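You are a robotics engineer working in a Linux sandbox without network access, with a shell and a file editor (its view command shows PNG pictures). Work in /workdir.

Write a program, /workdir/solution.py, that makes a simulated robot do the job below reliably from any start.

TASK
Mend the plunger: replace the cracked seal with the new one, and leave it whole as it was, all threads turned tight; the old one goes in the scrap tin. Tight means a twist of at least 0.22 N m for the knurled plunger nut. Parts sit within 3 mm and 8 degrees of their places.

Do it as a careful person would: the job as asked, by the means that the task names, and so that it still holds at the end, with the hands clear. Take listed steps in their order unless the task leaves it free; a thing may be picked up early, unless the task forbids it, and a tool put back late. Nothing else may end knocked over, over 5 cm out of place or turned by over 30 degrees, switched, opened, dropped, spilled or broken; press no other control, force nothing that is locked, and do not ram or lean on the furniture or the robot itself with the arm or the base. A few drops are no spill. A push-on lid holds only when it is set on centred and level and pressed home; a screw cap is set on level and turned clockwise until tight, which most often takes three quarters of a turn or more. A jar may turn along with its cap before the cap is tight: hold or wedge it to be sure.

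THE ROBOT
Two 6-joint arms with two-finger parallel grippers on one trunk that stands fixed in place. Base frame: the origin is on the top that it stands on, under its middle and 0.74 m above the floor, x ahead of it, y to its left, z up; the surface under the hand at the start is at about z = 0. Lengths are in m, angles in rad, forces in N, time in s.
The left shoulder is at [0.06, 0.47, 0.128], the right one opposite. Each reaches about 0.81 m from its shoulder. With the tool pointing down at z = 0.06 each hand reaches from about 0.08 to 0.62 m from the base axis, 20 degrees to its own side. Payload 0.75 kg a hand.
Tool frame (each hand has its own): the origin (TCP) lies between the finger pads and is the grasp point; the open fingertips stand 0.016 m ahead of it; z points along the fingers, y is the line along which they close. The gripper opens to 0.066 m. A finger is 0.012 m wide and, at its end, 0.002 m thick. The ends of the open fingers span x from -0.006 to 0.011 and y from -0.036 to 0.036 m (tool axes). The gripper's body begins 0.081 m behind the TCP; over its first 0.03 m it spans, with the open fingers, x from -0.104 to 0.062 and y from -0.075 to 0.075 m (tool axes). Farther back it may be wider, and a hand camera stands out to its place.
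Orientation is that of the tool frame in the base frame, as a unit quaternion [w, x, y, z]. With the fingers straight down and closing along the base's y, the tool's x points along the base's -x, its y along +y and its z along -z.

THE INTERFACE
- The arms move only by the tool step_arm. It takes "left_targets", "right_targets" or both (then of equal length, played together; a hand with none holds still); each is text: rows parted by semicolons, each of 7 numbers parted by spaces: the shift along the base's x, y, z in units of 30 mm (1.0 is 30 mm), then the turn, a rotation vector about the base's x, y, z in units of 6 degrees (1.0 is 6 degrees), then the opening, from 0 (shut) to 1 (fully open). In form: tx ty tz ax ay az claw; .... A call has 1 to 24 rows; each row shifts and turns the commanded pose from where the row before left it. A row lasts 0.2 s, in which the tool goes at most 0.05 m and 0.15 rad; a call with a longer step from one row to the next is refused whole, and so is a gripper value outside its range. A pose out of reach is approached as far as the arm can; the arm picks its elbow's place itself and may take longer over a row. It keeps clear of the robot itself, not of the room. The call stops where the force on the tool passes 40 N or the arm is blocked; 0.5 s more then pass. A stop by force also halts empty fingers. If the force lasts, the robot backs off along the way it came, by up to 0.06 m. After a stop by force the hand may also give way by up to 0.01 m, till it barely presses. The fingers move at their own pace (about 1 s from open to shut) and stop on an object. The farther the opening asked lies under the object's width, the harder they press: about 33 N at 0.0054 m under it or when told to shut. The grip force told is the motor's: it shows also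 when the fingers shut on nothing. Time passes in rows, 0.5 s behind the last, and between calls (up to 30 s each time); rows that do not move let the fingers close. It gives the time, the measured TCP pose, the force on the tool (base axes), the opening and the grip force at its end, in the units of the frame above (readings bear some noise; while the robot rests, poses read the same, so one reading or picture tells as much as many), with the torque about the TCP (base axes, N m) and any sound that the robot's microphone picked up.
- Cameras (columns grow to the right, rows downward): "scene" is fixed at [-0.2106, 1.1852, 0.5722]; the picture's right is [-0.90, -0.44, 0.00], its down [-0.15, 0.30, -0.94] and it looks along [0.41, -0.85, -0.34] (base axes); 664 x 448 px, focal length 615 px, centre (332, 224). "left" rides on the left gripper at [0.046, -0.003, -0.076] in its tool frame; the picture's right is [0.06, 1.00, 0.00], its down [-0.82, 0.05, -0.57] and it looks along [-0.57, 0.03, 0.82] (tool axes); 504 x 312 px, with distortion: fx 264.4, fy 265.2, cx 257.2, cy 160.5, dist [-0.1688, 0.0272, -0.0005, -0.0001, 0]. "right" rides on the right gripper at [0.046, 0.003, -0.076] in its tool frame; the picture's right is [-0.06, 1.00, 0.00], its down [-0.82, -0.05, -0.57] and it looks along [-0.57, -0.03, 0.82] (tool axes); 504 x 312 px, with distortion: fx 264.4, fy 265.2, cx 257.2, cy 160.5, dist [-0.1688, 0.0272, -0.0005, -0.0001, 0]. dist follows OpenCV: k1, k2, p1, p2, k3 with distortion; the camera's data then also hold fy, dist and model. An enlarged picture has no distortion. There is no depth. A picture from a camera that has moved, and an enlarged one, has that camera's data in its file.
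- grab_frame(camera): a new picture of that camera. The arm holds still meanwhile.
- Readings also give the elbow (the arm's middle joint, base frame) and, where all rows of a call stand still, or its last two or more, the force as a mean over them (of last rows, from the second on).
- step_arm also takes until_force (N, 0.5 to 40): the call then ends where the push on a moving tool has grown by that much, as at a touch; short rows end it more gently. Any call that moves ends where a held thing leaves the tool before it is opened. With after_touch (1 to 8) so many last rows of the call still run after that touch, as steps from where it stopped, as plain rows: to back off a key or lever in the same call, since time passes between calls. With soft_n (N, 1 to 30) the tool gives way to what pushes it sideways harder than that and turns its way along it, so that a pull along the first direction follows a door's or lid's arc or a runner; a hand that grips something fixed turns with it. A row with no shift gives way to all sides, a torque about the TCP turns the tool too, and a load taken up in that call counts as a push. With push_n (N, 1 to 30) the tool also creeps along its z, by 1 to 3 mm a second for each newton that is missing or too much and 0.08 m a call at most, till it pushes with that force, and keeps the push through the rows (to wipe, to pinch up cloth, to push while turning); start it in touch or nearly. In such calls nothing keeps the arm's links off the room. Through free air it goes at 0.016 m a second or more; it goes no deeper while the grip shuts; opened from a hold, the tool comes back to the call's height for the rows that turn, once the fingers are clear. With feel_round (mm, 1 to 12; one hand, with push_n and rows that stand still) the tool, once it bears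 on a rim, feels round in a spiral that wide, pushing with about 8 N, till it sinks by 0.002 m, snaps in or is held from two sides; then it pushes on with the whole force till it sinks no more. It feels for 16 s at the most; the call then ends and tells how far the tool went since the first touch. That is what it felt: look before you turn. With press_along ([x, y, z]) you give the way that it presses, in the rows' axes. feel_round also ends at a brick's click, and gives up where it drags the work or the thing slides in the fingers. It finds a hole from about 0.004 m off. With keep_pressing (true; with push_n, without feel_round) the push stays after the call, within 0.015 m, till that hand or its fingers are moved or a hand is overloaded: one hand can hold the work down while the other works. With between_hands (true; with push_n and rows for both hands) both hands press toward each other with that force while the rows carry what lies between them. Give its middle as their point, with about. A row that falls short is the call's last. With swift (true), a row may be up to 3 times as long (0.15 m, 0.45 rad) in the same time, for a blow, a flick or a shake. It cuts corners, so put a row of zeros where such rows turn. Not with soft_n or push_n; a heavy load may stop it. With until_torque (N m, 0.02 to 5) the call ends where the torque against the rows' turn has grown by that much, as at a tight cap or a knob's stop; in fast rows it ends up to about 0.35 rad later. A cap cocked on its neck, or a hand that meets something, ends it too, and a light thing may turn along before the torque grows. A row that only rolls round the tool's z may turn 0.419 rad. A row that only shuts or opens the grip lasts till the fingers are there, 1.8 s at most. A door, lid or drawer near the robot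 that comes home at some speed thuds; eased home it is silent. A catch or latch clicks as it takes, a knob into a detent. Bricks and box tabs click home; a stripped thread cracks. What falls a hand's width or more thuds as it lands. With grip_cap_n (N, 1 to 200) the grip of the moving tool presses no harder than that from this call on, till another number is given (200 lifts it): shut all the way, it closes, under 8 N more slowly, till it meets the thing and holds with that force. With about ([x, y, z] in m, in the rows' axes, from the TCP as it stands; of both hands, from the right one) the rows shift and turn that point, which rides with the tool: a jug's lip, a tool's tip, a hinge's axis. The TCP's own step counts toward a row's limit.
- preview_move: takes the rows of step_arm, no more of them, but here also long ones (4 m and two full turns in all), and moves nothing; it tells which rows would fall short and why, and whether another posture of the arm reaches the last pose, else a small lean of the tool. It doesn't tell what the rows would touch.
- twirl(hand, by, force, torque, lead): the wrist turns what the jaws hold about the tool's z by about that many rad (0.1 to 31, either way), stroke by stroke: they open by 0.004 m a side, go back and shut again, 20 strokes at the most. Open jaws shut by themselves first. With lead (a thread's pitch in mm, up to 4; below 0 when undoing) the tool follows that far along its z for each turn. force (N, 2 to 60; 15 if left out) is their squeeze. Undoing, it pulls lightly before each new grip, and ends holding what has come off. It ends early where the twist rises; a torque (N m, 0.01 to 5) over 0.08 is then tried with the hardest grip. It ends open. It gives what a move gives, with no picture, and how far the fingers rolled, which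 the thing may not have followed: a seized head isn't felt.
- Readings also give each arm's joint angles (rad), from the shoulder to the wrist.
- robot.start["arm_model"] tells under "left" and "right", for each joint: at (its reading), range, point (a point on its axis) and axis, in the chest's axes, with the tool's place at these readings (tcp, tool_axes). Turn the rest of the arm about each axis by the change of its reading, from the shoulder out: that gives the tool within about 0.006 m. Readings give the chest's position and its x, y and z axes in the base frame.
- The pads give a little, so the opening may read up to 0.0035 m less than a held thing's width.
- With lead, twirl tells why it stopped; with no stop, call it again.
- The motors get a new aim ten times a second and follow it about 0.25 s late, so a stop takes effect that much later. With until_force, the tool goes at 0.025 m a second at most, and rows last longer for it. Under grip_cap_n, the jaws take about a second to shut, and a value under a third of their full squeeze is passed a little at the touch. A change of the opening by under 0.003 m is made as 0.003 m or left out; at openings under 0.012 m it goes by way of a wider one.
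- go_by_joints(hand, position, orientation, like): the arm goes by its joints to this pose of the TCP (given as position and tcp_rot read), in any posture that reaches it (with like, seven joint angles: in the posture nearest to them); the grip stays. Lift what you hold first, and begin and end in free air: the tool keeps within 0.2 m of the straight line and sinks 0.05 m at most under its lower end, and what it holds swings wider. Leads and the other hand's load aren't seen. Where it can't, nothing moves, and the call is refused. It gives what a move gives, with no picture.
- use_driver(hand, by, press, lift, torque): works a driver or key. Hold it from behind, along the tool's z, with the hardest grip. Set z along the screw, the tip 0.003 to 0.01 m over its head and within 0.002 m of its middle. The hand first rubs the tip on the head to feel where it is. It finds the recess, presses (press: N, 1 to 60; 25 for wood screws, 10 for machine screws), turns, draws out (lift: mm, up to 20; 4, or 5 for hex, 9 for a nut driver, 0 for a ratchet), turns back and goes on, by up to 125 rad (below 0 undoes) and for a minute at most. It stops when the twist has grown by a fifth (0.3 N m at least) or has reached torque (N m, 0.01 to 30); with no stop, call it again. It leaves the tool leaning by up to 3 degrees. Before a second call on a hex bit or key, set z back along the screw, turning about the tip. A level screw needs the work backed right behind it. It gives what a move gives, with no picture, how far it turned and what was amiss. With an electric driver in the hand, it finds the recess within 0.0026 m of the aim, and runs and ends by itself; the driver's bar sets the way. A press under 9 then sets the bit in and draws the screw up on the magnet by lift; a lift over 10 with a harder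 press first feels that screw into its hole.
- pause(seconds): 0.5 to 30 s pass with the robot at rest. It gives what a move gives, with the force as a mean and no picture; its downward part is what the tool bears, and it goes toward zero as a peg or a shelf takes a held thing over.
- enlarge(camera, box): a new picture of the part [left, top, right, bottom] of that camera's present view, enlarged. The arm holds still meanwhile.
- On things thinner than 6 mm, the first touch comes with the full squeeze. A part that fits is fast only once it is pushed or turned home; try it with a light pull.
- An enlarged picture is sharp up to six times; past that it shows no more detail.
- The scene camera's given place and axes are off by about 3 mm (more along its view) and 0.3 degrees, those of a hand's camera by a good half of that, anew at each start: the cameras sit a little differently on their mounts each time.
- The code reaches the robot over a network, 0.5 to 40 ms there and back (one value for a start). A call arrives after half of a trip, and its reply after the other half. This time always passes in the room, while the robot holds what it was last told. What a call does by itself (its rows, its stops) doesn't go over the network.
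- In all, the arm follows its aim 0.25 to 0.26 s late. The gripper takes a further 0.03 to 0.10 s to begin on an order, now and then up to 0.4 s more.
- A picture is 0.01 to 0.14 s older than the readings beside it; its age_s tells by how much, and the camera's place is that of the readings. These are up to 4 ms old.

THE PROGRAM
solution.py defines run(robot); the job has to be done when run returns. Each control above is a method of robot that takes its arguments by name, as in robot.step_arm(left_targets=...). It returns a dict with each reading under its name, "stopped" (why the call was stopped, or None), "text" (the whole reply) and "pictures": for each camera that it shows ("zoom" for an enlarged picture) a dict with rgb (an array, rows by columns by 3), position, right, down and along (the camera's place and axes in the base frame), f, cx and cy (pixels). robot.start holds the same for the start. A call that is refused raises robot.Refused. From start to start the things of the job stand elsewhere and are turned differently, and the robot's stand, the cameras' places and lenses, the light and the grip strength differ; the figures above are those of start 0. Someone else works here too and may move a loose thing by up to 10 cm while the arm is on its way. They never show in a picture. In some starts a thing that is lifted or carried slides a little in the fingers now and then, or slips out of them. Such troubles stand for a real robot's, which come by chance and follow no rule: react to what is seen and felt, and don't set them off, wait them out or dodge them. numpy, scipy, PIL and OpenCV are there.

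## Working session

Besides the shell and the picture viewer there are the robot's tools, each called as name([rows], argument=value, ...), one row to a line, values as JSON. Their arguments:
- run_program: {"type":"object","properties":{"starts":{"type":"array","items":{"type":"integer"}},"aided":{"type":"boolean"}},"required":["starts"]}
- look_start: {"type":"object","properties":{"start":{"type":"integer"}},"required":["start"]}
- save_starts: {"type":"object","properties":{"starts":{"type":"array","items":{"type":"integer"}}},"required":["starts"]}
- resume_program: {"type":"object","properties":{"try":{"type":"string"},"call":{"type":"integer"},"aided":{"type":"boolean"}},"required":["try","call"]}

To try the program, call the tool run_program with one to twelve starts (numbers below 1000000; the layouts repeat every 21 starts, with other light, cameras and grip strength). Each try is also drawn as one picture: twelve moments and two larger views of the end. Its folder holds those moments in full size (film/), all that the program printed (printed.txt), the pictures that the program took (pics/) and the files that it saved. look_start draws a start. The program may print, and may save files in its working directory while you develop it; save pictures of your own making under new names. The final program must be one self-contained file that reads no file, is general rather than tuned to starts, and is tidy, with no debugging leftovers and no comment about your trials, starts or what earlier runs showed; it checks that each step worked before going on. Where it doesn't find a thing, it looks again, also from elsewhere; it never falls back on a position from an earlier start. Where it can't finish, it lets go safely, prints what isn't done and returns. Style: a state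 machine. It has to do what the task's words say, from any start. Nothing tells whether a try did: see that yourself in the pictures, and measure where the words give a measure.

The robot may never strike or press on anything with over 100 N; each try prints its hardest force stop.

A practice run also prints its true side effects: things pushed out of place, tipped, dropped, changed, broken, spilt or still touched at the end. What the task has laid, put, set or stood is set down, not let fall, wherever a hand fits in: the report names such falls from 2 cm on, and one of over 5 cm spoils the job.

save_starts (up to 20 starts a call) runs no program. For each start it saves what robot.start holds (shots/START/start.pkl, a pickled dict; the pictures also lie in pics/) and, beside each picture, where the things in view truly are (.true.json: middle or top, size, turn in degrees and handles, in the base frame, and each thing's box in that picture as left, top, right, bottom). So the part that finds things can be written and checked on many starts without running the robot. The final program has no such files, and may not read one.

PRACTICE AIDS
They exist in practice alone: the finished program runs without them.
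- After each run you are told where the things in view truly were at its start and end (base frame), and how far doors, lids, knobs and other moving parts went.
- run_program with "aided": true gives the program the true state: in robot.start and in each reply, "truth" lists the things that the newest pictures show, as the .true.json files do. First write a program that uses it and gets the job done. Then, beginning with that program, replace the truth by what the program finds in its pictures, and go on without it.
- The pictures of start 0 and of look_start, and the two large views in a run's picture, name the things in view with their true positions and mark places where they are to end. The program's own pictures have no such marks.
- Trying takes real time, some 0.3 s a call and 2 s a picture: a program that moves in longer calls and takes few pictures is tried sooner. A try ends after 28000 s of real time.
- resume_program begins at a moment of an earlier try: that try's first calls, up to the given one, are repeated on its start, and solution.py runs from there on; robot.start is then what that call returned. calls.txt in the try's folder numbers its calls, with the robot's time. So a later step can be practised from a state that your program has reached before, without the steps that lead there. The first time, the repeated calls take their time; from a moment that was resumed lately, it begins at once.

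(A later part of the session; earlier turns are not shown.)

```bash
cd /workdir; cat dev/geo.py dev/vis.py
```

```text
import itertools

import cv2
import numpy as np
from scipy.ndimage import maximum_filter1d
from scipy.spatial.transform import Rotation

MM = 0.001
DEG = np.pi / 180
UP = np.array([0.0, 0.0, 1.0])
FLIP = np.diag([-1.0, 1.0, -1.0])


# ---------------------------------------------------------------- frames

def rot(vector):
    return cv2.Rodrigues(np.asarray(vector, float))[0]


def rotvec(matrix):
    return Rotation.from_matrix(matrix).as_rotvec()


def frame(position=(0, 0, 0), rotation=np.eye(3)):
    pose = np.eye(4)
    pose[:3, :3] = rotation
    pose[:3, 3] = position
    return pose


def inv(pose):
    return frame(-pose[:3, :3].T @ pose[:3, 3], pose[:3, :3].T)


def apply(pose, points):
    return np.asarray(points, float) @ pose[:3, :3].T + pose[:3, 3]


def unit(vector):
    vector = np.asarray(vector, float)
    return vector / (np.linalg.norm(vector, axis=-1, keepdims=True) + 1e-12)


def swing(start, end):
    """The shortest rotation that takes one direction to another."""
    axis = np.cross(unit(start), unit(end))
    return rot(unit(axis) * np.arctan2(np.linalg.norm(axis), unit(start) @ unit(end)))


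def apart(first, second):
    """The distance and the angle between two poses."""
    return np.linalg.norm((first - second)[:3, 3]), np.linalg.norm(rotvec(first[:3, :3] @ second[:3, :3].T))


def wrap(angle):
    return (angle + np.pi) % (2 * np.pi) - np.pi


def turned(yaw, tilt=0.0):
    """A rotation that tips the z axis back by tilt, as seen by one who faces along yaw."""
    return rot(UP * yaw) @ rot([0, -tilt, 0])


def tilt_of(rotation, yaw):
    x, _, z = rotation[:3, 2] @ turned(yaw)
    return float(np.arctan2(-x, z))


def attitude(yaw=0.0, lean=0.0):
    """The tool's rotation with the camera facing along yaw, and the fingers down or leaning that way."""
    return turned(yaw, lean) @ FLIP
# ---------------------------------------------------------------- shapes

def circle(radius, z, count=12):
    turns = np.linspace(0, 2 * np.pi, count, endpoint=False)
    return np.c_[radius * np.cos(turns), radius * np.sin(turns), np.full(count, z)]


class Shape:
    """Edges and solids of a thing in its own frame (given in mm; z up from its foot).

    A mirrored shape looks the same upside down; on its side it lies at the tilt given as lying.
    """

    def __init__(self, rings=(), circles=(), sides=(), lines=(), mirrored=False, lying=90 * DEG):
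        self.rings = np.array(rings, float).reshape(-1, 4) * MM
        self.circles = np.array(circles, float).reshape(-1, 2) * MM
        self.sides = np.array(sides, float).reshape(-1, 3) * MM
        self.lines = np.array(lines, float).reshape(-1, 2, 3) * MM
        self.mirrored, self.lying = mirrored, lying

    def plus(self, other, height):
        both = Shape()
        both.rings = np.vstack([self.rings, other.rings + [0, 0, height, height]])
        both.circles = np.vstack([self.circles, other.circles + [0, height]])
        both.sides = np.vstack([self.sides, other.sides + [0, height, height]])
        both.lines = np.vstack([self.lines, other.lines + [0, 0, height]])
        return both

    def radius(self):
        return float(self.circles[:, 0].max())

    def height(self):
        return float(self.circles[:, 1].max())

    def hull(self):
        return np.vstack([circle(radius * 1.02, z) for radius, z in self.circles])

    def core(self):
        """Points inside the solids."""
        return np.vstack([circle(inner + (outer - inner) * out, low + (high - low) * up)
                          for inner, outer, low, high in self.rings for out in (0.3, 0.7) for up in (0.15, 0.85)])

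    def spot(self, pose):
        """The point of the ground under the middle of the shape when it lies at this pose."""
        return np.r_[apply(pose, UP * self.height() / 2)[:2], apply(pose, self.hull())[:, 2].min()]

    def resting(self, spot, rotation):
        return frame(spot - self.spot(frame(rotation=rotation)), rotation)

    def inverted(self, pose):
        return pose @ frame(UP * self.height(), FLIP)

    def levelled(self, pose):
        """The pose laid flat about the shape's middle, if it is near that."""
        if abs(pose[2, 2]) < np.cos(14 * DEG):
            return pose
        middle = UP * self.height() / 2
        return frame(apply(pose, middle), swing(pose[:3, 2], UP * pose[2, 2]) @ pose[:3, :3]) @ frame(-middle)

    def attitudes(self, sight):
        """The rotations in which the shape can rest, as far as they differ and show its hole along this line of sight."""
        turn = 180 if self.mirrored else 360
        poses = [(0, 0)] + [(yaw, 20 * DEG) for yaw in range(0, 360, 60)]
        poses += [(yaw, tilt + np.pi) for yaw, tilt in poses if not self.mirrored]
        poses += [(yaw, self.lying) for yaw in range(0, turn, 12)]
        rotations = [turned(yaw * DEG, tilt) for yaw, tilt in poses]
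        return [rotation for rotation in rotations if abs(rotation[:, 2] @ unit(sight)) > 0.25]

    def edges(self, eye):
        """Points on the edges, their tangents and the number of the edge that each lies on."""
        points, tangents = [], []
        for radius, z in self.circles:
            points.append(circle(radius, z, int(16 + radius * 2000)))
            tangents.append(np.cross(UP, points[-1]) / radius)
        lines = list(self.lines)
        reach, bearing = np.hypot(eye[0], eye[1]), np.arctan2(eye[1], eye[0])
        for radius, low, high in self.sides:
            if reach > radius * 1.15:
                for a in bearing + np.array([-1, 1]) * np.arccos(radius / reach):
                    x, y = radius * np.cos(a), radius * np.sin(a)
                    lines.append(np.array([[x, y, low], [x, y, high]]))
        for start, end in lines:
            count = int(np.clip(np.linalg.norm(end - start) / 0.0025, 3, 40))
            points.append(start + np.outer((np.arange(count) + 0.5) / count, end - start))
            tangents.append(np.tile(unit(end - start), (count, 1)))
        numbers = np.repeat(np.arange(len(points)), [len(p) for p in points])
        return np.vstack(points), np.vstack(tangents), numbers

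    def hides(self, points, eye, grow=-0.4 * MM):
        """Which points lie behind the solids (rings: inner and outer radius, foot, top)."""
        ray = eye - points
        rise = np.where(np.abs(ray[:, 2]) < 1e-9, 1e-9, ray[:, 2])
        a = (ray[:, :2] ** 2).sum(1) + 1e-12
        b = (ray[:, :2] * points[:, :2]).sum(1)
        c = (points[:, :2] ** 2).sum(1)
        hidden = np.zeros(len(points), bool)
        for inner, outer, low, high in self.rings:
            ends = np.stack([low - grow - points[:, 2], high + grow - points[:, 2]]) / rise
            t0, t1 = np.maximum(ends.min(0), 0), np.minimum(ends.max(0), 1)
            nearest = np.clip(-b / a, t0, np.maximum(t0, t1))
            least, first, last = (a * t * t + 2 * b * t + c for t in (nearest, t0, t1))
            hidden |= ((t1 > t0) & (least < (outer + grow) ** 2)
                       & (np.maximum(first, last) > max(inner - grow, 0) ** 2 * (inner > 0)))
        return hidden


def square(half, z, gap):
    ends = half - gap
    return ([[(-ends, s, z), (ends, s, z)] for s in (-half, half)]
            + [[(s, -ends, z), (s, ends, z)] for s in (-half, half)])


LABEL = ([[(-44, y, 15.6), (44, y, 15.6)] for y in (-45.2, -59.5)]
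         + [[(x, -47, 15.6), (x, -58, 15.6)] for x in (-45.1, 45.1)])
STAND = Shape(rings=[(0, 23, 16, 34), (0, 16, 34, 48), (0, 21.5, 48.5, 55.5), (0, 7.7, 56, 128.3)],
              circles=[(21.7, 55.6), (21.7, 48.3), (6.7, 129), (23.1, 16)],
              sides=[(23.1, 17, 32), (7.8, 58, 108), (7.95, 113, 127)], lines=square(69.4, 13.6, 6) + LABEL)
SEAL = Shape(rings=[(8.3, 25, 0, 4), (22, 25.2, 3, 14)],
             circles=[(25.5, 15.3), (22.4, 14), (20.5, 4), (8.3, 4), (8.2, 0.3), (24.7, 0)])
SPACER = Shape(rings=[(8.3, 19.5, 0.4, 25.6)], sides=[(20, 2, 24)], mirrored=True,
               circles=[(20, 25.2), (20, 0.6), (9.1, 26), (9.1, 0), (8.3, 24.8), (8.3, 1.2)])
FOLLOWER = Shape(rings=[(8.3, 19.7, 0, 10), (8.3, 13.7, 10, 24.6)], sides=[(14, 12, 24), (20, 1, 9)],
                 circles=[(20, 9.7), (20, 0.3), (14, 24.5), (8.3, 25), (8.3, 1)], lying=112 * DEG)
NUT = Shape(rings=[(8.3, 16.4, 0.4, 15.6)], sides=[(16.8, 2, 14)], mirrored=True,
            circles=[(16.8, 15.5), (16.8, 0.4), (9.3, 16), (9.3, 0), (8.3, 14.6), (8.3, 1.4)])
TIN = Shape(lines=square(64, 34.5, 14))


def finger_edges(gap):
    lines = []
    for side in (-1, 1):
        y = side * gap / 2 / MM
        lines += [[(8.2, y, 15.5), (-0.6, y, 15.5)], [(-1.5, y, 14), (-7.1, y, -16.5)],
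                  [(9, y + side * 3, 14), (13, y + side * 13, -8.5)]]
    return Shape(lines=lines)


def finger_hull(gap, side):
    corners = np.array([(9, 0, 15.5), (-1.5, 0, 15.5), (9, 2.5, 15.5), (-1.5, 2.5, 15.5),
                        (-14, 0, -55), (18, 0, -55), (-14, 60, -55), (18, 32, -41), (18, 60, -55)]) * MM
    return (corners + [0, gap / 2, 0]) * [1, side, 1]


# ---------------------------------------------------------------- pictures

class View:
    """One picture with its lens, and a mask of the pixels that show the room."""

    def __init__(self, picture):
        self.rgb = np.asarray(picture["rgb"])
        self.height, self.width = self.rgb.shape[:2]
        self.focal = np.array([picture["f"], picture.get("fy", picture["f"])], float)
        self.centre = np.array([picture["cx"], picture["cy"]], float) - 0.5
        self.dist = np.array(picture.get("dist", np.zeros(5)), float)
        across, along = unit(picture["right"]), unit(picture["along"])
        down = unit(np.cross(along, across))
        self.pose = frame(picture["position"], np.stack([np.cross(down, along), down, along], 1))
        self.smooth = cv2.GaussianBlur(self.rgb.astype(np.float32), (0, 0), 0.8)
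        mix = np.array([[1 / 3, 1 / 3, 1 / 3], [1, -1, 0], [0.5, 0.5, -1]], np.float32)
        self.tones = (np.sqrt(self.smooth + 6) * 20) @ mix.T
        self.hues = np.log((self.smooth[..., [0, 2]] + 4) / (self.smooth[..., [1]] + 4))
        self.free = np.ones((self.height, self.width), np.uint8)
        self.eye = self.pose

    def pixels(self, points):
        """Pixels of points in the camera's frame."""
        depth = np.maximum(points[..., 2], 1e-3)
        x, y = points[..., 0] / depth, points[..., 1] / depth
        k1, k2, p1, p2, k3 = self.dist
        rr = np.minimum(x * x + y * y, 4.0)
        radial = 1 + rr * (k1 + rr * (k2 + rr * k3))
        bent = np.stack([x * radial + 2 * p1 * x * y + p2 * (rr + 2 * x * x),
                         y * radial + 2 * p2 * x * y + p1 * (rr + 2 * y * y)], -1)
        return bent * self.focal + self.centre

    def sample(self, image, pixels):
        pixels = np.clip(pixels, -1e4, 1e4).astype(np.float32)
        flat = pixels if pixels.ndim == 3 else pixels[None]
        found = cv2.remap(image, flat, None, cv2.INTER_LINEAR, borderMode=cv2.BORDER_REPLICATE)
        return found if pixels.ndim == 3 else found[0]

    def contrast(self, pixels, directions):
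        ahead, behind = (self.sample(self.tones, pixels + step * directions) for step in (1.5, -1.5))
        return np.linalg.norm(ahead - behind, axis=-1)

    def shows(self, pixels, margin=2):
        u, v = np.moveaxis(np.rint(np.clip(pixels, -1e4, 1e4)).astype(int), -1, 0)
        inside = (u >= margin) & (u < self.width - margin) & (v >= margin) & (v < self.height - margin)
        return inside & (self.free[np.clip(v, 0, self.height - 1), np.clip(u, 0, self.width - 1)] > 0)

    def box(self, point, size):
        """The part of the picture that shows a ball of this size (m) round a point of the room."""
        local = apply(inv(self.eye), point)
        whole = np.array([self.width, self.height])
        half = whole * min(0.5, size / 2 * self.focal[1] / local[2] / self.height)
        middle = np.clip(self.pixels(local), half, whole - half)
        return np.rint(np.r_[middle - half, middle + half]).astype(int).tolist()

    def cover(self, corners, margin):
        """Masks the convex body with these corners (camera's frame)."""
        steps = np.linspace(0, 1, 6)[:, None, None, None]
        points = (corners[:, None] * steps + corners[None] * (1 - steps)).reshape(-1, 3)
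        hull = cv2.convexHull(np.clip(self.pixels(points), -3000, 3000).astype(np.int32))
        cv2.fillConvexPoly(self.free, hull, 0)
        cv2.polylines(self.free, [hull], True, 0, int(2 * margin + 1))


class Fit:
    """A shape's pose in the camera's frame, fitted to the picture's edges.

    The pose given is the prior; spread holds its standard deviations: shifts along and
    turns about the shape's own axes, the turns being taken about the pivot.
    """

    def __init__(self, view, shape, pose, spread, reach, pivot=(0, 0, 0), screens=()):
        self.view, self.shape, self.screens = view, shape, screens
        self.prior, self.pivot = pose, np.asarray(pivot, float)
        self.spread = np.asarray(spread, float)
        self.change = np.zeros(6)
        fine = 1.5 + 0.002 * view.focal[0]
        for width in np.geomspace(max(reach, fine), fine, 5):
            self.step(width)
        self.pose = self.moved(self.change)

    def moved(self, change):
        turn = rot(change[3:])
        return self.prior @ frame(change[:3] + self.pivot - turn @ self.pivot, turn)

    def step(self, width):
        view, pose = self.view, self.moved(self.change)
        points, pixels, normals, numbers = outline(view, self.shape, pose, self.screens)
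        self.count, self.support, self.doubt = len(points), 0.0, self.spread
        if len(points) < 8:
            return
        offsets, strength = edge_peaks(view, pixels, normals, width * 1.6)
        rows, start = np.arange(len(points)), self.change.copy()

        def across(change):
            return ((view.pixels(apply(self.moved(change), points)) - pixels) * normals).sum(1)

        slopes = np.stack([across(start + e * 1e-5) for e in np.eye(6)], 1) / 1e-5 * self.spread
        for sigma in width * np.array([0.8, 0.6, 0.45, 0.35]):
            gaps = offsets - (slopes @ ((self.change - start) / self.spread))[:, None]
            likely = strength * np.exp(-0.5 * (gaps / sigma) ** 2)
            best = likely.argmax(1)
            weight = likely[rows, best] / (likely.sum(1) + 0.15) / (2.5 * sigma) ** 2
            normal = (slopes.T * weight) @ slopes + np.eye(6)
            pull = slopes.T @ (weight * gaps[rows, best]) - self.change / self.spread
            self.change = self.change + np.linalg.solve(normal, pull) * self.spread
        self.found = (np.abs(gaps[rows, best]) < 2 * sigma) & (strength[rows, best] > 0.15)
        self.support = float(self.found.mean())
        self.doubt = np.sqrt(np.diag(np.linalg.inv(normal))) * self.spread
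        self.marks = pixels, normals, gaps[rows, best], numbers
        self.edges = pixels + offsets[rows, best, None] * normals, normals


class PartFit(Fit):
    """The fit of a loose part. Its merit (0 to 1) tells how well its edges run with the picture's on all sides."""

    def __init__(self, view, shape, pose):
        self.pose, self.merit, self.evidence = inv(view.eye) @ pose, 0.0, -np.inf
        scale, flat = view.focal[0] / self.pose[2, 3], abs(pose[2, 2]) > 0.99
        spread = [4 * MM] * 3 + [0.04 if flat else 0.1] * 2 + [1e-5]
        for reach in (2.5 * MM, 1.5 * MM):
            super().__init__(view, shape, self.pose, spread, reach * scale, UP * shape.height() / 2)
        self.place = view.eye @ self.pose
        if self.count < 30:
            return
        pixels, normals = self.edges
        aside = normals[:, ::-1] * [1, -1]
        across, along = (sum(view.contrast(pixels + k * aside, way) ** 2 for k in (-2, 0, 2))
                         for way in (normals, aside))
        spots = pixels @ [1, 1j]
        weights = shares(spots, 2 * MM * scale)
        agreed = weights * (self.found & (across > 3 * along))
        sides = np.cos(np.angle(spots - np.average(spots, weights=weights))[:, None] - np.arange(8) * np.pi / 4) > 0.7
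        by_side = agreed @ sides / (weights @ sides + 0.02 * weights.sum())
        self.merit = 0.6 * agreed.sum() / weights.sum() + 0.4 * np.sort(by_side)[:3].mean()
        propped = not flat and abs(pose[2, 2]) > 0.8
        self.evidence = (self.merit - (0.47 if propped else 0.4)) * np.sqrt(weights.sum())


def shares(spots, size):
    """Weights by which points (complex numbers) that crowd together count as one edge."""
    return 1 / np.exp(-0.5 * (np.abs(spots[:, None] - spots) / size) ** 2).sum(1)


def outline(view, shape, pose, screens=()):
    """The visible edge points of a shape at a pose, with their pixels and normals."""
    eye = inv(pose)[:3, 3]
    points, tangents, numbers = shape.edges(eye)
    placed = apply(pose, points)
    pixels = view.pixels(placed)
    keep = view.shows(pixels) & (placed[:, 2] > 0.01) & ~shape.hides(points, eye)
    for screen, screen_pose in screens:
        back = inv(screen_pose)
        keep &= ~screen.hides(apply(back, placed), back[:3, 3], 1.0 * MM)
    ahead = unit(view.pixels(apply(pose, points[keep] + tangents[keep] * 1e-4)) - pixels[keep])
    return points[keep], pixels[keep], ahead[:, ::-1] * [1, -1], numbers[keep]


def edge_peaks(view, pixels, normals, reach):
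    """Along each normal: where the colour changes most (to a part of a pixel) and how much (0 to 1)."""
    steps = np.arange(-int(reach) - 3, int(reach) + 4.0)
    grid = pixels[:, None] + steps[None, :, None] * normals[:, None]
    aside = (normals[:, ::-1] * [1, -1])[:, None] * 1.5
    profile = sum(view.sample(view.tones, grid + k * aside) for k in (-1, 0, 1)) / 3
    change = np.linalg.norm(profile[:, 2:] - profile[:, :-2], axis=2)
    before, here, after = change[:, :-2], change[:, 1:-1], change[:, 2:]
    peak = (here >= before) & (here > after) & view.shows(grid[:, 2:-2], 1)
    nudge = np.clip(0.5 * (before - after) / np.minimum(before - 2 * here + after, -1e-6), -0.5, 0.5)
    return steps[2:-2] + nudge, peak * here ** 2 / (here ** 2 + 14.0 ** 2)


def slide(view, shape, pose, reach, screens=()):
    """Shifts a pose so that its edges lie best on the picture's, within reach (columns, rows)."""
    points, pixels, normals, _ = outline(view, shape, pose, screens)
    if len(pixels) < 8:
        return 0.0, pose
    spans = [np.arange(-int(far / 1.5), int(far / 1.5) + 1) * 1.5 for far in reach]
    shifts = np.stack(np.meshgrid(*spans), -1).reshape(-1, 2)
    some = slice(None, None, 1 + len(pixels) // 250)
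    spots, normals = pixels[None, some] + shifts[:, None], normals[some]
    change = view.contrast(spots, normals)
    scores = (change ** 2 / (change ** 2 + 20.0 ** 2) * view.shows(spots)).mean(1)
    depth = np.median(apply(pose, points)[:, 2])
    return scores.max(), frame(np.r_[shifts[scores.argmax()] / view.focal * depth, 0]) @ pose


def best_fit(view, shape, poses, spread, reach, pivot=(0, 0, 0), screens=()):
    """The best fit that starts from the first pose as it is, or from any slid by up to reach (angles)."""
    fits = [Fit(view, shape, poses[0], spread, 0.015 * view.focal[0], pivot, screens)]
    if fits[0].support < 0.85 or fits[0].count < 60:
        slid = [slide(view, shape, pose, np.asarray(reach) * view.focal, screens) for pose in poses]
        slid.sort(key=lambda found: -found[0])
        fits += [Fit(view, shape, pose, spread, wide * view.focal[0], pivot, screens)
                 for _, pose in slid[:3] for wide in (0.012, 0.028)]
    most = max(fit.count for fit in fits)
    return max(fits, key=lambda fit: fit.support * (fit.count > 0.6 * most))
```

```bash
cd /workdir; cat dev/find.py dev/arm.py
```

```text
# ---------------------------------------------------------------- finding things on the table

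HUES = {"grey": (0.0, 0.04), "table": (-0.09, -0.24), "wood": (0.25, -0.41),
        "orange": (0.47, -0.58), "red": (0.68, -0.22), "brass": (0.25, -0.95)}
TOP = np.array([[0.0, -0.45], [0.60, 0.72]])


def on_top(points, margin=0.0):
    return np.all((points[..., :2] > TOP[0] - margin) & (points[..., :2] < TOP[1] + margin), axis=-1)


def hue_names(hues):
    """The nearest named colour for each pair log(red / green), log(blue / green)."""
    gaps = ((hues[..., None, :] - np.array(list(HUES.values()), np.float32)) ** 2).sum(-1)
    return np.array(list(HUES))[gaps.argmin(-1)]


def colours_of(view, shape, pose):
    """Which of brass, orange and grey the part that shows at this pose can be; glare leaves two of them."""
    pixels = view.pixels(apply(inv(view.eye) @ pose, shape.core()))
    red, blue = np.median(view.sample(view.hues, pixels), axis=0)
    if red < 0.2 and np.median(view.sample(view.smooth, pixels).max(-1)) > 240:
        return {"brass", "grey" if blue > -0.42 else "orange"}
    return {"grey" if blue > -0.42 else "brass" if red + blue < -0.35 else "orange"}


class Plan:
    """A picture laid flat on the level plane at height z."""

    def __init__(self, view, z, area, step):
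        x, y = np.meshgrid(*(np.arange(low, high, step) for low, high in np.transpose(area)), indexing="ij")
        self.view, self.points = view, np.stack([x, y, np.full(x.shape, z)], -1)
        local = apply(inv(view.eye), self.points)
        self.pixels = view.pixels(local)
        distance = np.linalg.norm(local, axis=-1)
        self.seen = view.shows(self.pixels) & (local[..., 2] > 0.5 * distance) & (view.eye[2, 3] - z > 0.2 * distance)

    def colours(self):
        return hue_names(self.view.sample(self.view.hues, self.pixels))

    def brightness(self):
        return self.view.sample(self.view.smooth, self.pixels).mean(-1)

    def grain(self):
        """The edges' directions as complex numbers of twice their angle, up to 1 long."""
        tones = self.view.sample(self.view.tones, self.pixels)
        slope = cv2.Sobel(tones, -1, 0, 1) / 4 + 1j * cv2.Sobel(tones, -1, 1, 0) / 4
        inside = cv2.erode(self.seen.astype(np.uint8), np.ones((3, 3)))
        return (slope ** 2).sum(-1) / ((np.abs(slope) ** 2).sum(-1) + 12.0 ** 2) * inside


def correlate(image, kernel):
    return cv2.filter2D(image.astype(np.float32), -1, kernel.astype(np.float32), borderType=cv2.BORDER_CONSTANT)


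def disc(radius, step):
    """A square of offsets round a middle, as complex numbers."""
    span = np.arange(-int(radius / step), int(radius / step) + 1) * step
    return span[:, None] + 1j * span[None]


def find_square(view, colour, half, z):
    """How well (0 to 1) a square of this colour shows in the picture, and its pose."""
    step = 3 * MM
    plan = Plan(view, z, TOP, step)
    colours, brightness = plan.colours(), plan.brightness()
    alike, table = colours == colour, plan.seen & (colours == "table")
    if colour == "grey" and table.any():
        alike &= brightness < 1.6 * np.median(brightness[table])
    votes, best = np.where(alike, 1.0, -1.0) * plan.seen, (0.0, np.eye(4))
    for yaw in np.arange(0, 90, 4) * DEG:
        offsets = disc(1.5 * (half + 0.02), step) * np.exp(-1j * yaw)
        out = np.maximum(np.abs(offsets.real), np.abs(offsets.imag)) - half
        inner, outer = (out < 0) & (out > -0.03), (out > 0) & (out < 0.02)
        scores = correlate(votes + 0.6 * plan.seen, inner / inner.sum() - 0.7 * outer / outer.sum()) / 1.88
        at = np.unravel_index(scores.argmax(), scores.shape)
        if scores[at] > best[0]:
            best = float(scores[at]), frame(plan.points[at] * [1, 1, 0], rot(UP * yaw))
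    return best


def find_shape(view, shape, spot, reach, rotations=None):
    """For each rotation: how well the shape's edges show at rest within reach of a spot, and its pose there."""
    step, half, level, eye = 1.25 * MM, 44, spot[2] + 0.012, view.eye[:3, 3]
    span = (int(reach / step) + half) * step
    plan = Plan(view, level, [spot[:2] - span, spot[:2] + span + step / 2], step)
    grain = plan.grain()
    grain = cv2.GaussianBlur(np.dstack([grain.real, grain.imag]).astype(np.float32), (0, 0), 0.7)
    if np.abs(grain).max() < 0.25:
        return []

    def cast(points):
        flat = eye + (points - eye) * ((level - eye[2]) / (points[:, 2] - eye[2]))[:, None] - spot
        return (flat[:, 0] + 1j * flat[:, 1]) / step

    found = []
    for rotation in rotations or shape.attitudes(eye - spot):
        pose = shape.resting(spot, rotation)
        own_eye = apply(inv(pose), eye)
        points, tangents, _ = shape.edges(own_eye)
        keep = ~shape.hides(points, own_eye)
        cells = cast(apply(pose, points[keep]))
        across = np.exp(2j * np.angle(1j * (cast(apply(pose, (points + tangents * 1e-4)[keep])) - cells)))
        at = np.clip(np.rint([cells.real, cells.imag]).astype(int) + half, 0, 2 * half)
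        kernel = np.zeros((2 * half + 1, 2 * half + 1, 2), np.float32)
        weights = shares(cells, 1.6)
        across *= weights / np.sqrt(weights.sum())
        np.add.at(kernel, tuple(at), np.c_[across.real, across.imag])
        scores = cv2.matchTemplate(grain, kernel, cv2.TM_CCORR)
        row, column = np.unravel_index(scores.argmax(), scores.shape)
        shift = (plan.points[row + half, column + half] - spot) * [1, 1, 0]
        found.append((float(scores[row, column]), frame(shift) @ pose))
    return sorted(found, key=lambda match: -match[0])


def fit_shape(view, shape, spot, reach):
    """The best fit of a shape that lies within reach of a spot, whichever way up."""
    tiles = int(np.ceil(reach / (0.12 * np.linalg.norm(view.eye[:3, 3] - spot))))
    span = (np.arange(tiles) * 2 + 1 - tiles) * reach / tiles
    matches = [match for shift in itertools.product(span, span, (2 * MM, 13 * MM))
               for match in find_shape(view, shape, spot * [1, 1, 0] + shift, reach / tiles)]
    matches.sort(key=lambda match: -match[0])
    flat = [pose for _, pose in matches if abs(pose[2, 2]) > 0.9]
    lying = [pose for _, pose in matches if abs(pose[2, 2]) < 0.9]
    fits = [PartFit(view, shape, pose) for pose in flat[:8] + lying[:8]]
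    return max(fits, key=lambda fit: fit.evidence, default=None)


class Table:
    """Where the table has been seen to be bare."""

    STEP = 4 * MM

    def __init__(self):
        self.bare = None

    def note(self, view):
        plan = Plan(view, 0.0, TOP, self.STEP)
        if self.bare is None:
            self.bare, self.points = np.zeros(plan.seen.shape, bool), plan.points
        self.bare[plan.seen] = (plan.colours() == "table")[plan.seen]

    def room(self, taken):
        """Each place's distance from the nearest thing; taken lists more of them (middle, radius)."""
        bare = cv2.medianBlur(self.bare.astype(np.uint8), 3)
        room = cv2.distanceTransform(np.pad(bare, 1), cv2.DIST_L2, 5)[1:-1, 1:-1] * self.STEP
        for middle, radius in taken:
            room = np.minimum(room, np.linalg.norm(self.points[..., :2] - middle[:2], axis=-1) - radius)
        return room


class Clutter:
    """The known things on the table, as upright blocks with rounded corners."""

    def __init__(self):
        self.blocks = []

    def add(self, pose, top, radius, half=(0, 0)):
        self.blocks.append((inv(pose)[:2], top, radius, np.array(half)))

    def heights(self, points, margin):
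        """How high the things stand within a margin of each point."""
        heights = np.zeros(points.shape[:-1])
        for back, top, radius, half in self.blocks:
            out = np.maximum(np.abs(points @ back[:, :3].T + back[:, 3]) - half, 0)
            heights = np.maximum(heights, top * (np.hypot(out[..., 0], out[..., 1]) < radius + margin))
        return heights

    def depths(self, poses, points, margin, floor=0.0):
        """For each pose, how far it would have to rise for these points to clear everything."""
        placed = np.array([apply(pose, points) for pose in poses])
        return (np.maximum(self.heights(placed, margin), floor) - placed[..., 2]).max(-1)


# ---------------------------------------------------------------- one arm

class Setback(Exception):
    """A step did not work: the job takes stock and tries again."""


class Arm:
    """Moves one arm by its readings, and leads each joint across the dead band of its friction."""

    JOINTS = [0, 1, 3, 4, 5, 6]
    SLACK = np.array([0.8, 1.5, 1.5, 1.5, 1.5, 4.0]) * 0.001
    LEAST_ELBOW, MOST_ELBOW, LEAST_WRIST = 0.62, 2.6, 0.35

    def __init__(self, robot, name):
        self.robot, self.name = robot, name
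        start, model = robot.start, robot.start["arm_model"][name]
        chest = frame(start["chest position"], np.array(start["chest axes"]).T)
        self.home = np.array(model["at"])[self.JOINTS]
        self.limits = np.array(model["range"])[self.JOINTS]
        self.limits[2], self.limits[4, 0] = (self.LEAST_ELBOW, self.MOST_ELBOW), self.LEAST_WRIST
        self.axes = unit(np.array(model["axis"])[self.JOINTS] @ chest[:3, :3].T)
        self.points = apply(chest, np.array(model["point"])[self.JOINTS])
        tool = Rotation.from_matrix(np.array(model["tool_axes"]).T).as_matrix()
        self.home_pose = chest @ frame(model["tcp"], tool)
        self.note(start)
        self.trim = np.zeros(6)
        self.aim = self.q + self.sag(self.q)
        self.opening = 1.0

    def note(self, reply):
        self.reply = reply
        self.q = np.array(reply[self.name + "_joint angles"])[self.JOINTS]
        self.pose = frame(reply[self.name + "_position"], self.forward(self.q)[0][:3, :3])
        self.gap = reply[self.name + "_finger_gap"]

    def forward(self, q):
        """The tool's pose and the Jacobian at these joint angles."""
        pose, axes, points = np.eye(4), [], []
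        for axis, point, change in zip(self.axes, self.points, q - self.home):
            axes.append(pose[:3, :3] @ axis)
            points.append(apply(pose, point))
            turn = rot(axis * change)
            pose = pose @ frame(point - turn @ point, turn)
        pose = pose @ self.home_pose
        return pose, np.hstack([np.cross(axes, pose[:3, 3] - np.array(points)), axes]).T

    def solve(self, pose, q):
        """The joint angles near q for a pose; at the end of the arm's reach the tool leans."""
        weights, (low, high) = np.array([1, 1, 1, 0.03, 0.03, 0.03]), self.limits.T
        for _ in range(30):
            now, jacobian = self.forward(q)
            miss = np.r_[pose[:3, 3] - now[:3, 3], rotvec(pose[:3, :3] @ now[:3, :3].T)] * weights
            step = np.linalg.lstsq(jacobian * weights[:, None], miss, rcond=1e-4)[0]
            stuck = ((q <= low) & (step < 0)) | ((q >= high) & (step > 0))
            if stuck.any():
                step = np.linalg.lstsq(jacobian * weights[:, None] * ~stuck, miss, rcond=1e-4)[0]
            q = np.clip(q + step / max(1, np.abs(step).max() / 0.3), low, high)
            if np.abs(step).max() < 1e-5:
                break
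        return q

    def reach(self, position):
        return float(np.linalg.norm(np.asarray(position)[:2] - self.points[0, :2]))

    def bearing(self, position):
        way = np.asarray(position)[:2] - self.points[0, :2]
        return float(np.arctan2(way[1], way[0]))

    def joints(self, pose):
        """The joint angles for a pose in the arm's usual posture."""
        bearing, sense = self.bearing(pose[:3, 3]), self.axes[0, 2]
        roll = wrap(bearing - np.arctan2(-pose[0, 1], pose[1, 1]))
        return self.solve(pose, np.array([sense * bearing, 0.4, 1.3, 0, 1.3, sense * roll]))

    def manages(self, pose):
        if self.reach(pose[:3, 3]) > 0.7:
            return False
        q = self.joints(pose)
        distance, angle = apart(self.forward(q)[0], pose)
        at_ease = q[2] < self.MOST_ELBOW - 0.1 and q[4] > self.LEAST_WRIST + 0.2 and abs(q[5]) < 2.75
        return distance < MM and angle < DEG and at_ease

    def sag(self, q):
        """How far the aim lies from a joint that friction does not hold either way."""
        return np.array([0, -51 * self.reach(self.forward(q)[0][:3, 3]), -8, 0, 0, 0]) * 0.001 + self.trim

    def band(self):
        """Half the dead band of each joint; the shoulder's grows with the reach."""
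        return np.array([2.2, 38 * self.reach(self.pose[:3, 3]), 6, 4, 4.5, 3]) * 0.001

    def lead(self):
        return self.aim - self.q - self.sag(self.q)

    def send(self, aims, turn_most=0.145, **options):
        """Plays joint aims as rows."""
        rows, before = [], self.forward(self.aim)[0]
        for aim in aims:
            after = self.forward(aim)[0]
            shift, turn = after[:3, 3] - before[:3, 3], rotvec(after[:3, :3] @ before[:3, :3].T)
            count = int(max(np.linalg.norm(shift) / 0.048, np.linalg.norm(turn) / turn_most)) + 1
            row = np.r_[shift / 0.03 / count, turn / (6 * DEG) / count, self.opening]
            rows += [" ".join(f"{value:.5f}" for value in row)] * count
            before = after
        for first in range(0, len(rows), 24):
            text = ";".join(rows[first:first + 24])
            self.note(self.robot.step_arm(**{self.name + "_targets": text}, **options))
            if self.reply["stopped"]:
                break
        self.aim = self.q.copy() if self.reply["stopped"] else np.array(aims[-1])
        if self.reply["stopped"] and "until_torque" not in options:
            raise Setback(self.reply["stopped"])
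        return self.reply

    def jump(self, position):
        """Goes through free air to a place, fingers down; after that the aim is known exactly."""
        like = self.robot.start[self.name + "_joint angles"]
        self.note(self.robot.go_by_joints(hand=self.name, position=[float(value) for value in position],
                                          orientation=[0, 0, 1, 0], like=like))
        self.aim, self.trim = self.solve(frame(position, attitude()), self.q), np.zeros(6)

    def follow(self, path, free=True):
        """Drives the joints along a path. In free air, a lag beyond the dead band trims the aims."""
        band = self.band()
        resting, aims = self.q, []
        lead = np.clip(self.lead(), -band, band)
        for q in path:
            driven = np.abs(q - resting) > self.SLACK
            lead = np.where(driven, np.sign(q - resting) * band, lead)
            resting = np.where(driven, q, resting)
            aims.append(resting + lead + self.sag(q))
        was = self.q
        self.send(aims)
        if free:
            if np.linalg.norm((self.forward(resting)[0] - self.pose)[:3, 3]) > 0.03:
                self.aim = self.q + self.sag(self.q)
                raise Setback("the arm did not get where it was sent")
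            lag = self.lead()
            excess = np.where(np.abs(self.q - was) > 0.01, lag - lead, lag - np.clip(lag, -band, band))
            self.trim = np.clip(self.trim + excess, -0.06, 0.06)

    def move(self, *goals, pace=0.035, free=True):
        """Goes straight from pose to pose, as the arm reads them, by pace m a row."""
        start, path = self.pose, [self.q]
        origin = self.forward(self.q)[0][:3, 3] - start[:3, 3]
        for goal in goals:
            shift, turn = goal[:3, 3] - start[:3, 3], rotvec(goal[:3, :3] @ start[:3, :3].T)
            count = int(max(np.linalg.norm(shift) / pace, np.linalg.norm(turn) / 0.12)) + 1
            for part in np.arange(1, count + 1) / count:
                pose = frame(origin + start[:3, 3] + shift * part, rot(turn * part) @ start[:3, :3])
                path.append(self.solve(pose, path[-1]))
            start = goal
        self.follow(path[1:], free)

    def roll(self, angle, step=0.4, **options):
        """Turns only the wrist's last joint, to this angle."""
        turn = angle - self.aim[5]
        count = int(abs(turn) / step) + 1
        aims = [self.aim + np.eye(6)[5] * turn * part for part in np.arange(1, count + 1) / count]
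        return self.send(aims, 0.41, **options)

    def miss(self, goal):
        return np.r_[goal[:3, 3] - self.pose[:3, 3], rotvec(goal[:3, :3] @ self.pose[:3, :3].T)]

    def settle(self, goal, across, height=1.2 * MM):
        """Trims the pose, mostly with the light joints, till it is that near the goal or will come no nearer."""
        trim = self.trim
        for _ in range(7):
            miss = self.miss(goal)
            level = np.linalg.norm(miss[3:]) < 1.0 * DEG
            if np.hypot(*miss[:2]) < across and abs(miss[2]) < height and level:
                return
            if np.linalg.norm(miss[:3]) > 6 * MM or not level:
                self.move(goal)
            else:
                ease = np.array([2, 10 if abs(miss[2]) > 0.8 * height else 0, 0, 10, 10, 10]) * 0.001
                scale = np.array([0.3 * MM, 0.3 * MM, 0.6 * MM, DEG, DEG, DEG])
                slopes = self.forward(self.q)[1] * ease / scale[:, None]
                step = np.linalg.solve(slopes.T @ slopes + np.eye(6), slopes.T @ (miss / scale))
                self.follow([self.q + ease * step])
            self.trim = np.clip(self.trim, trim - 0.01, trim + 0.01)

    def relax(self):
        """Stops pressing on what the tool touches."""
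        self.send([self.q + self.sag(self.q)])

    def grip(self, gap):
        self.opening = float(np.clip(gap / 0.066, 0, 1))
        self.send([self.aim])
```

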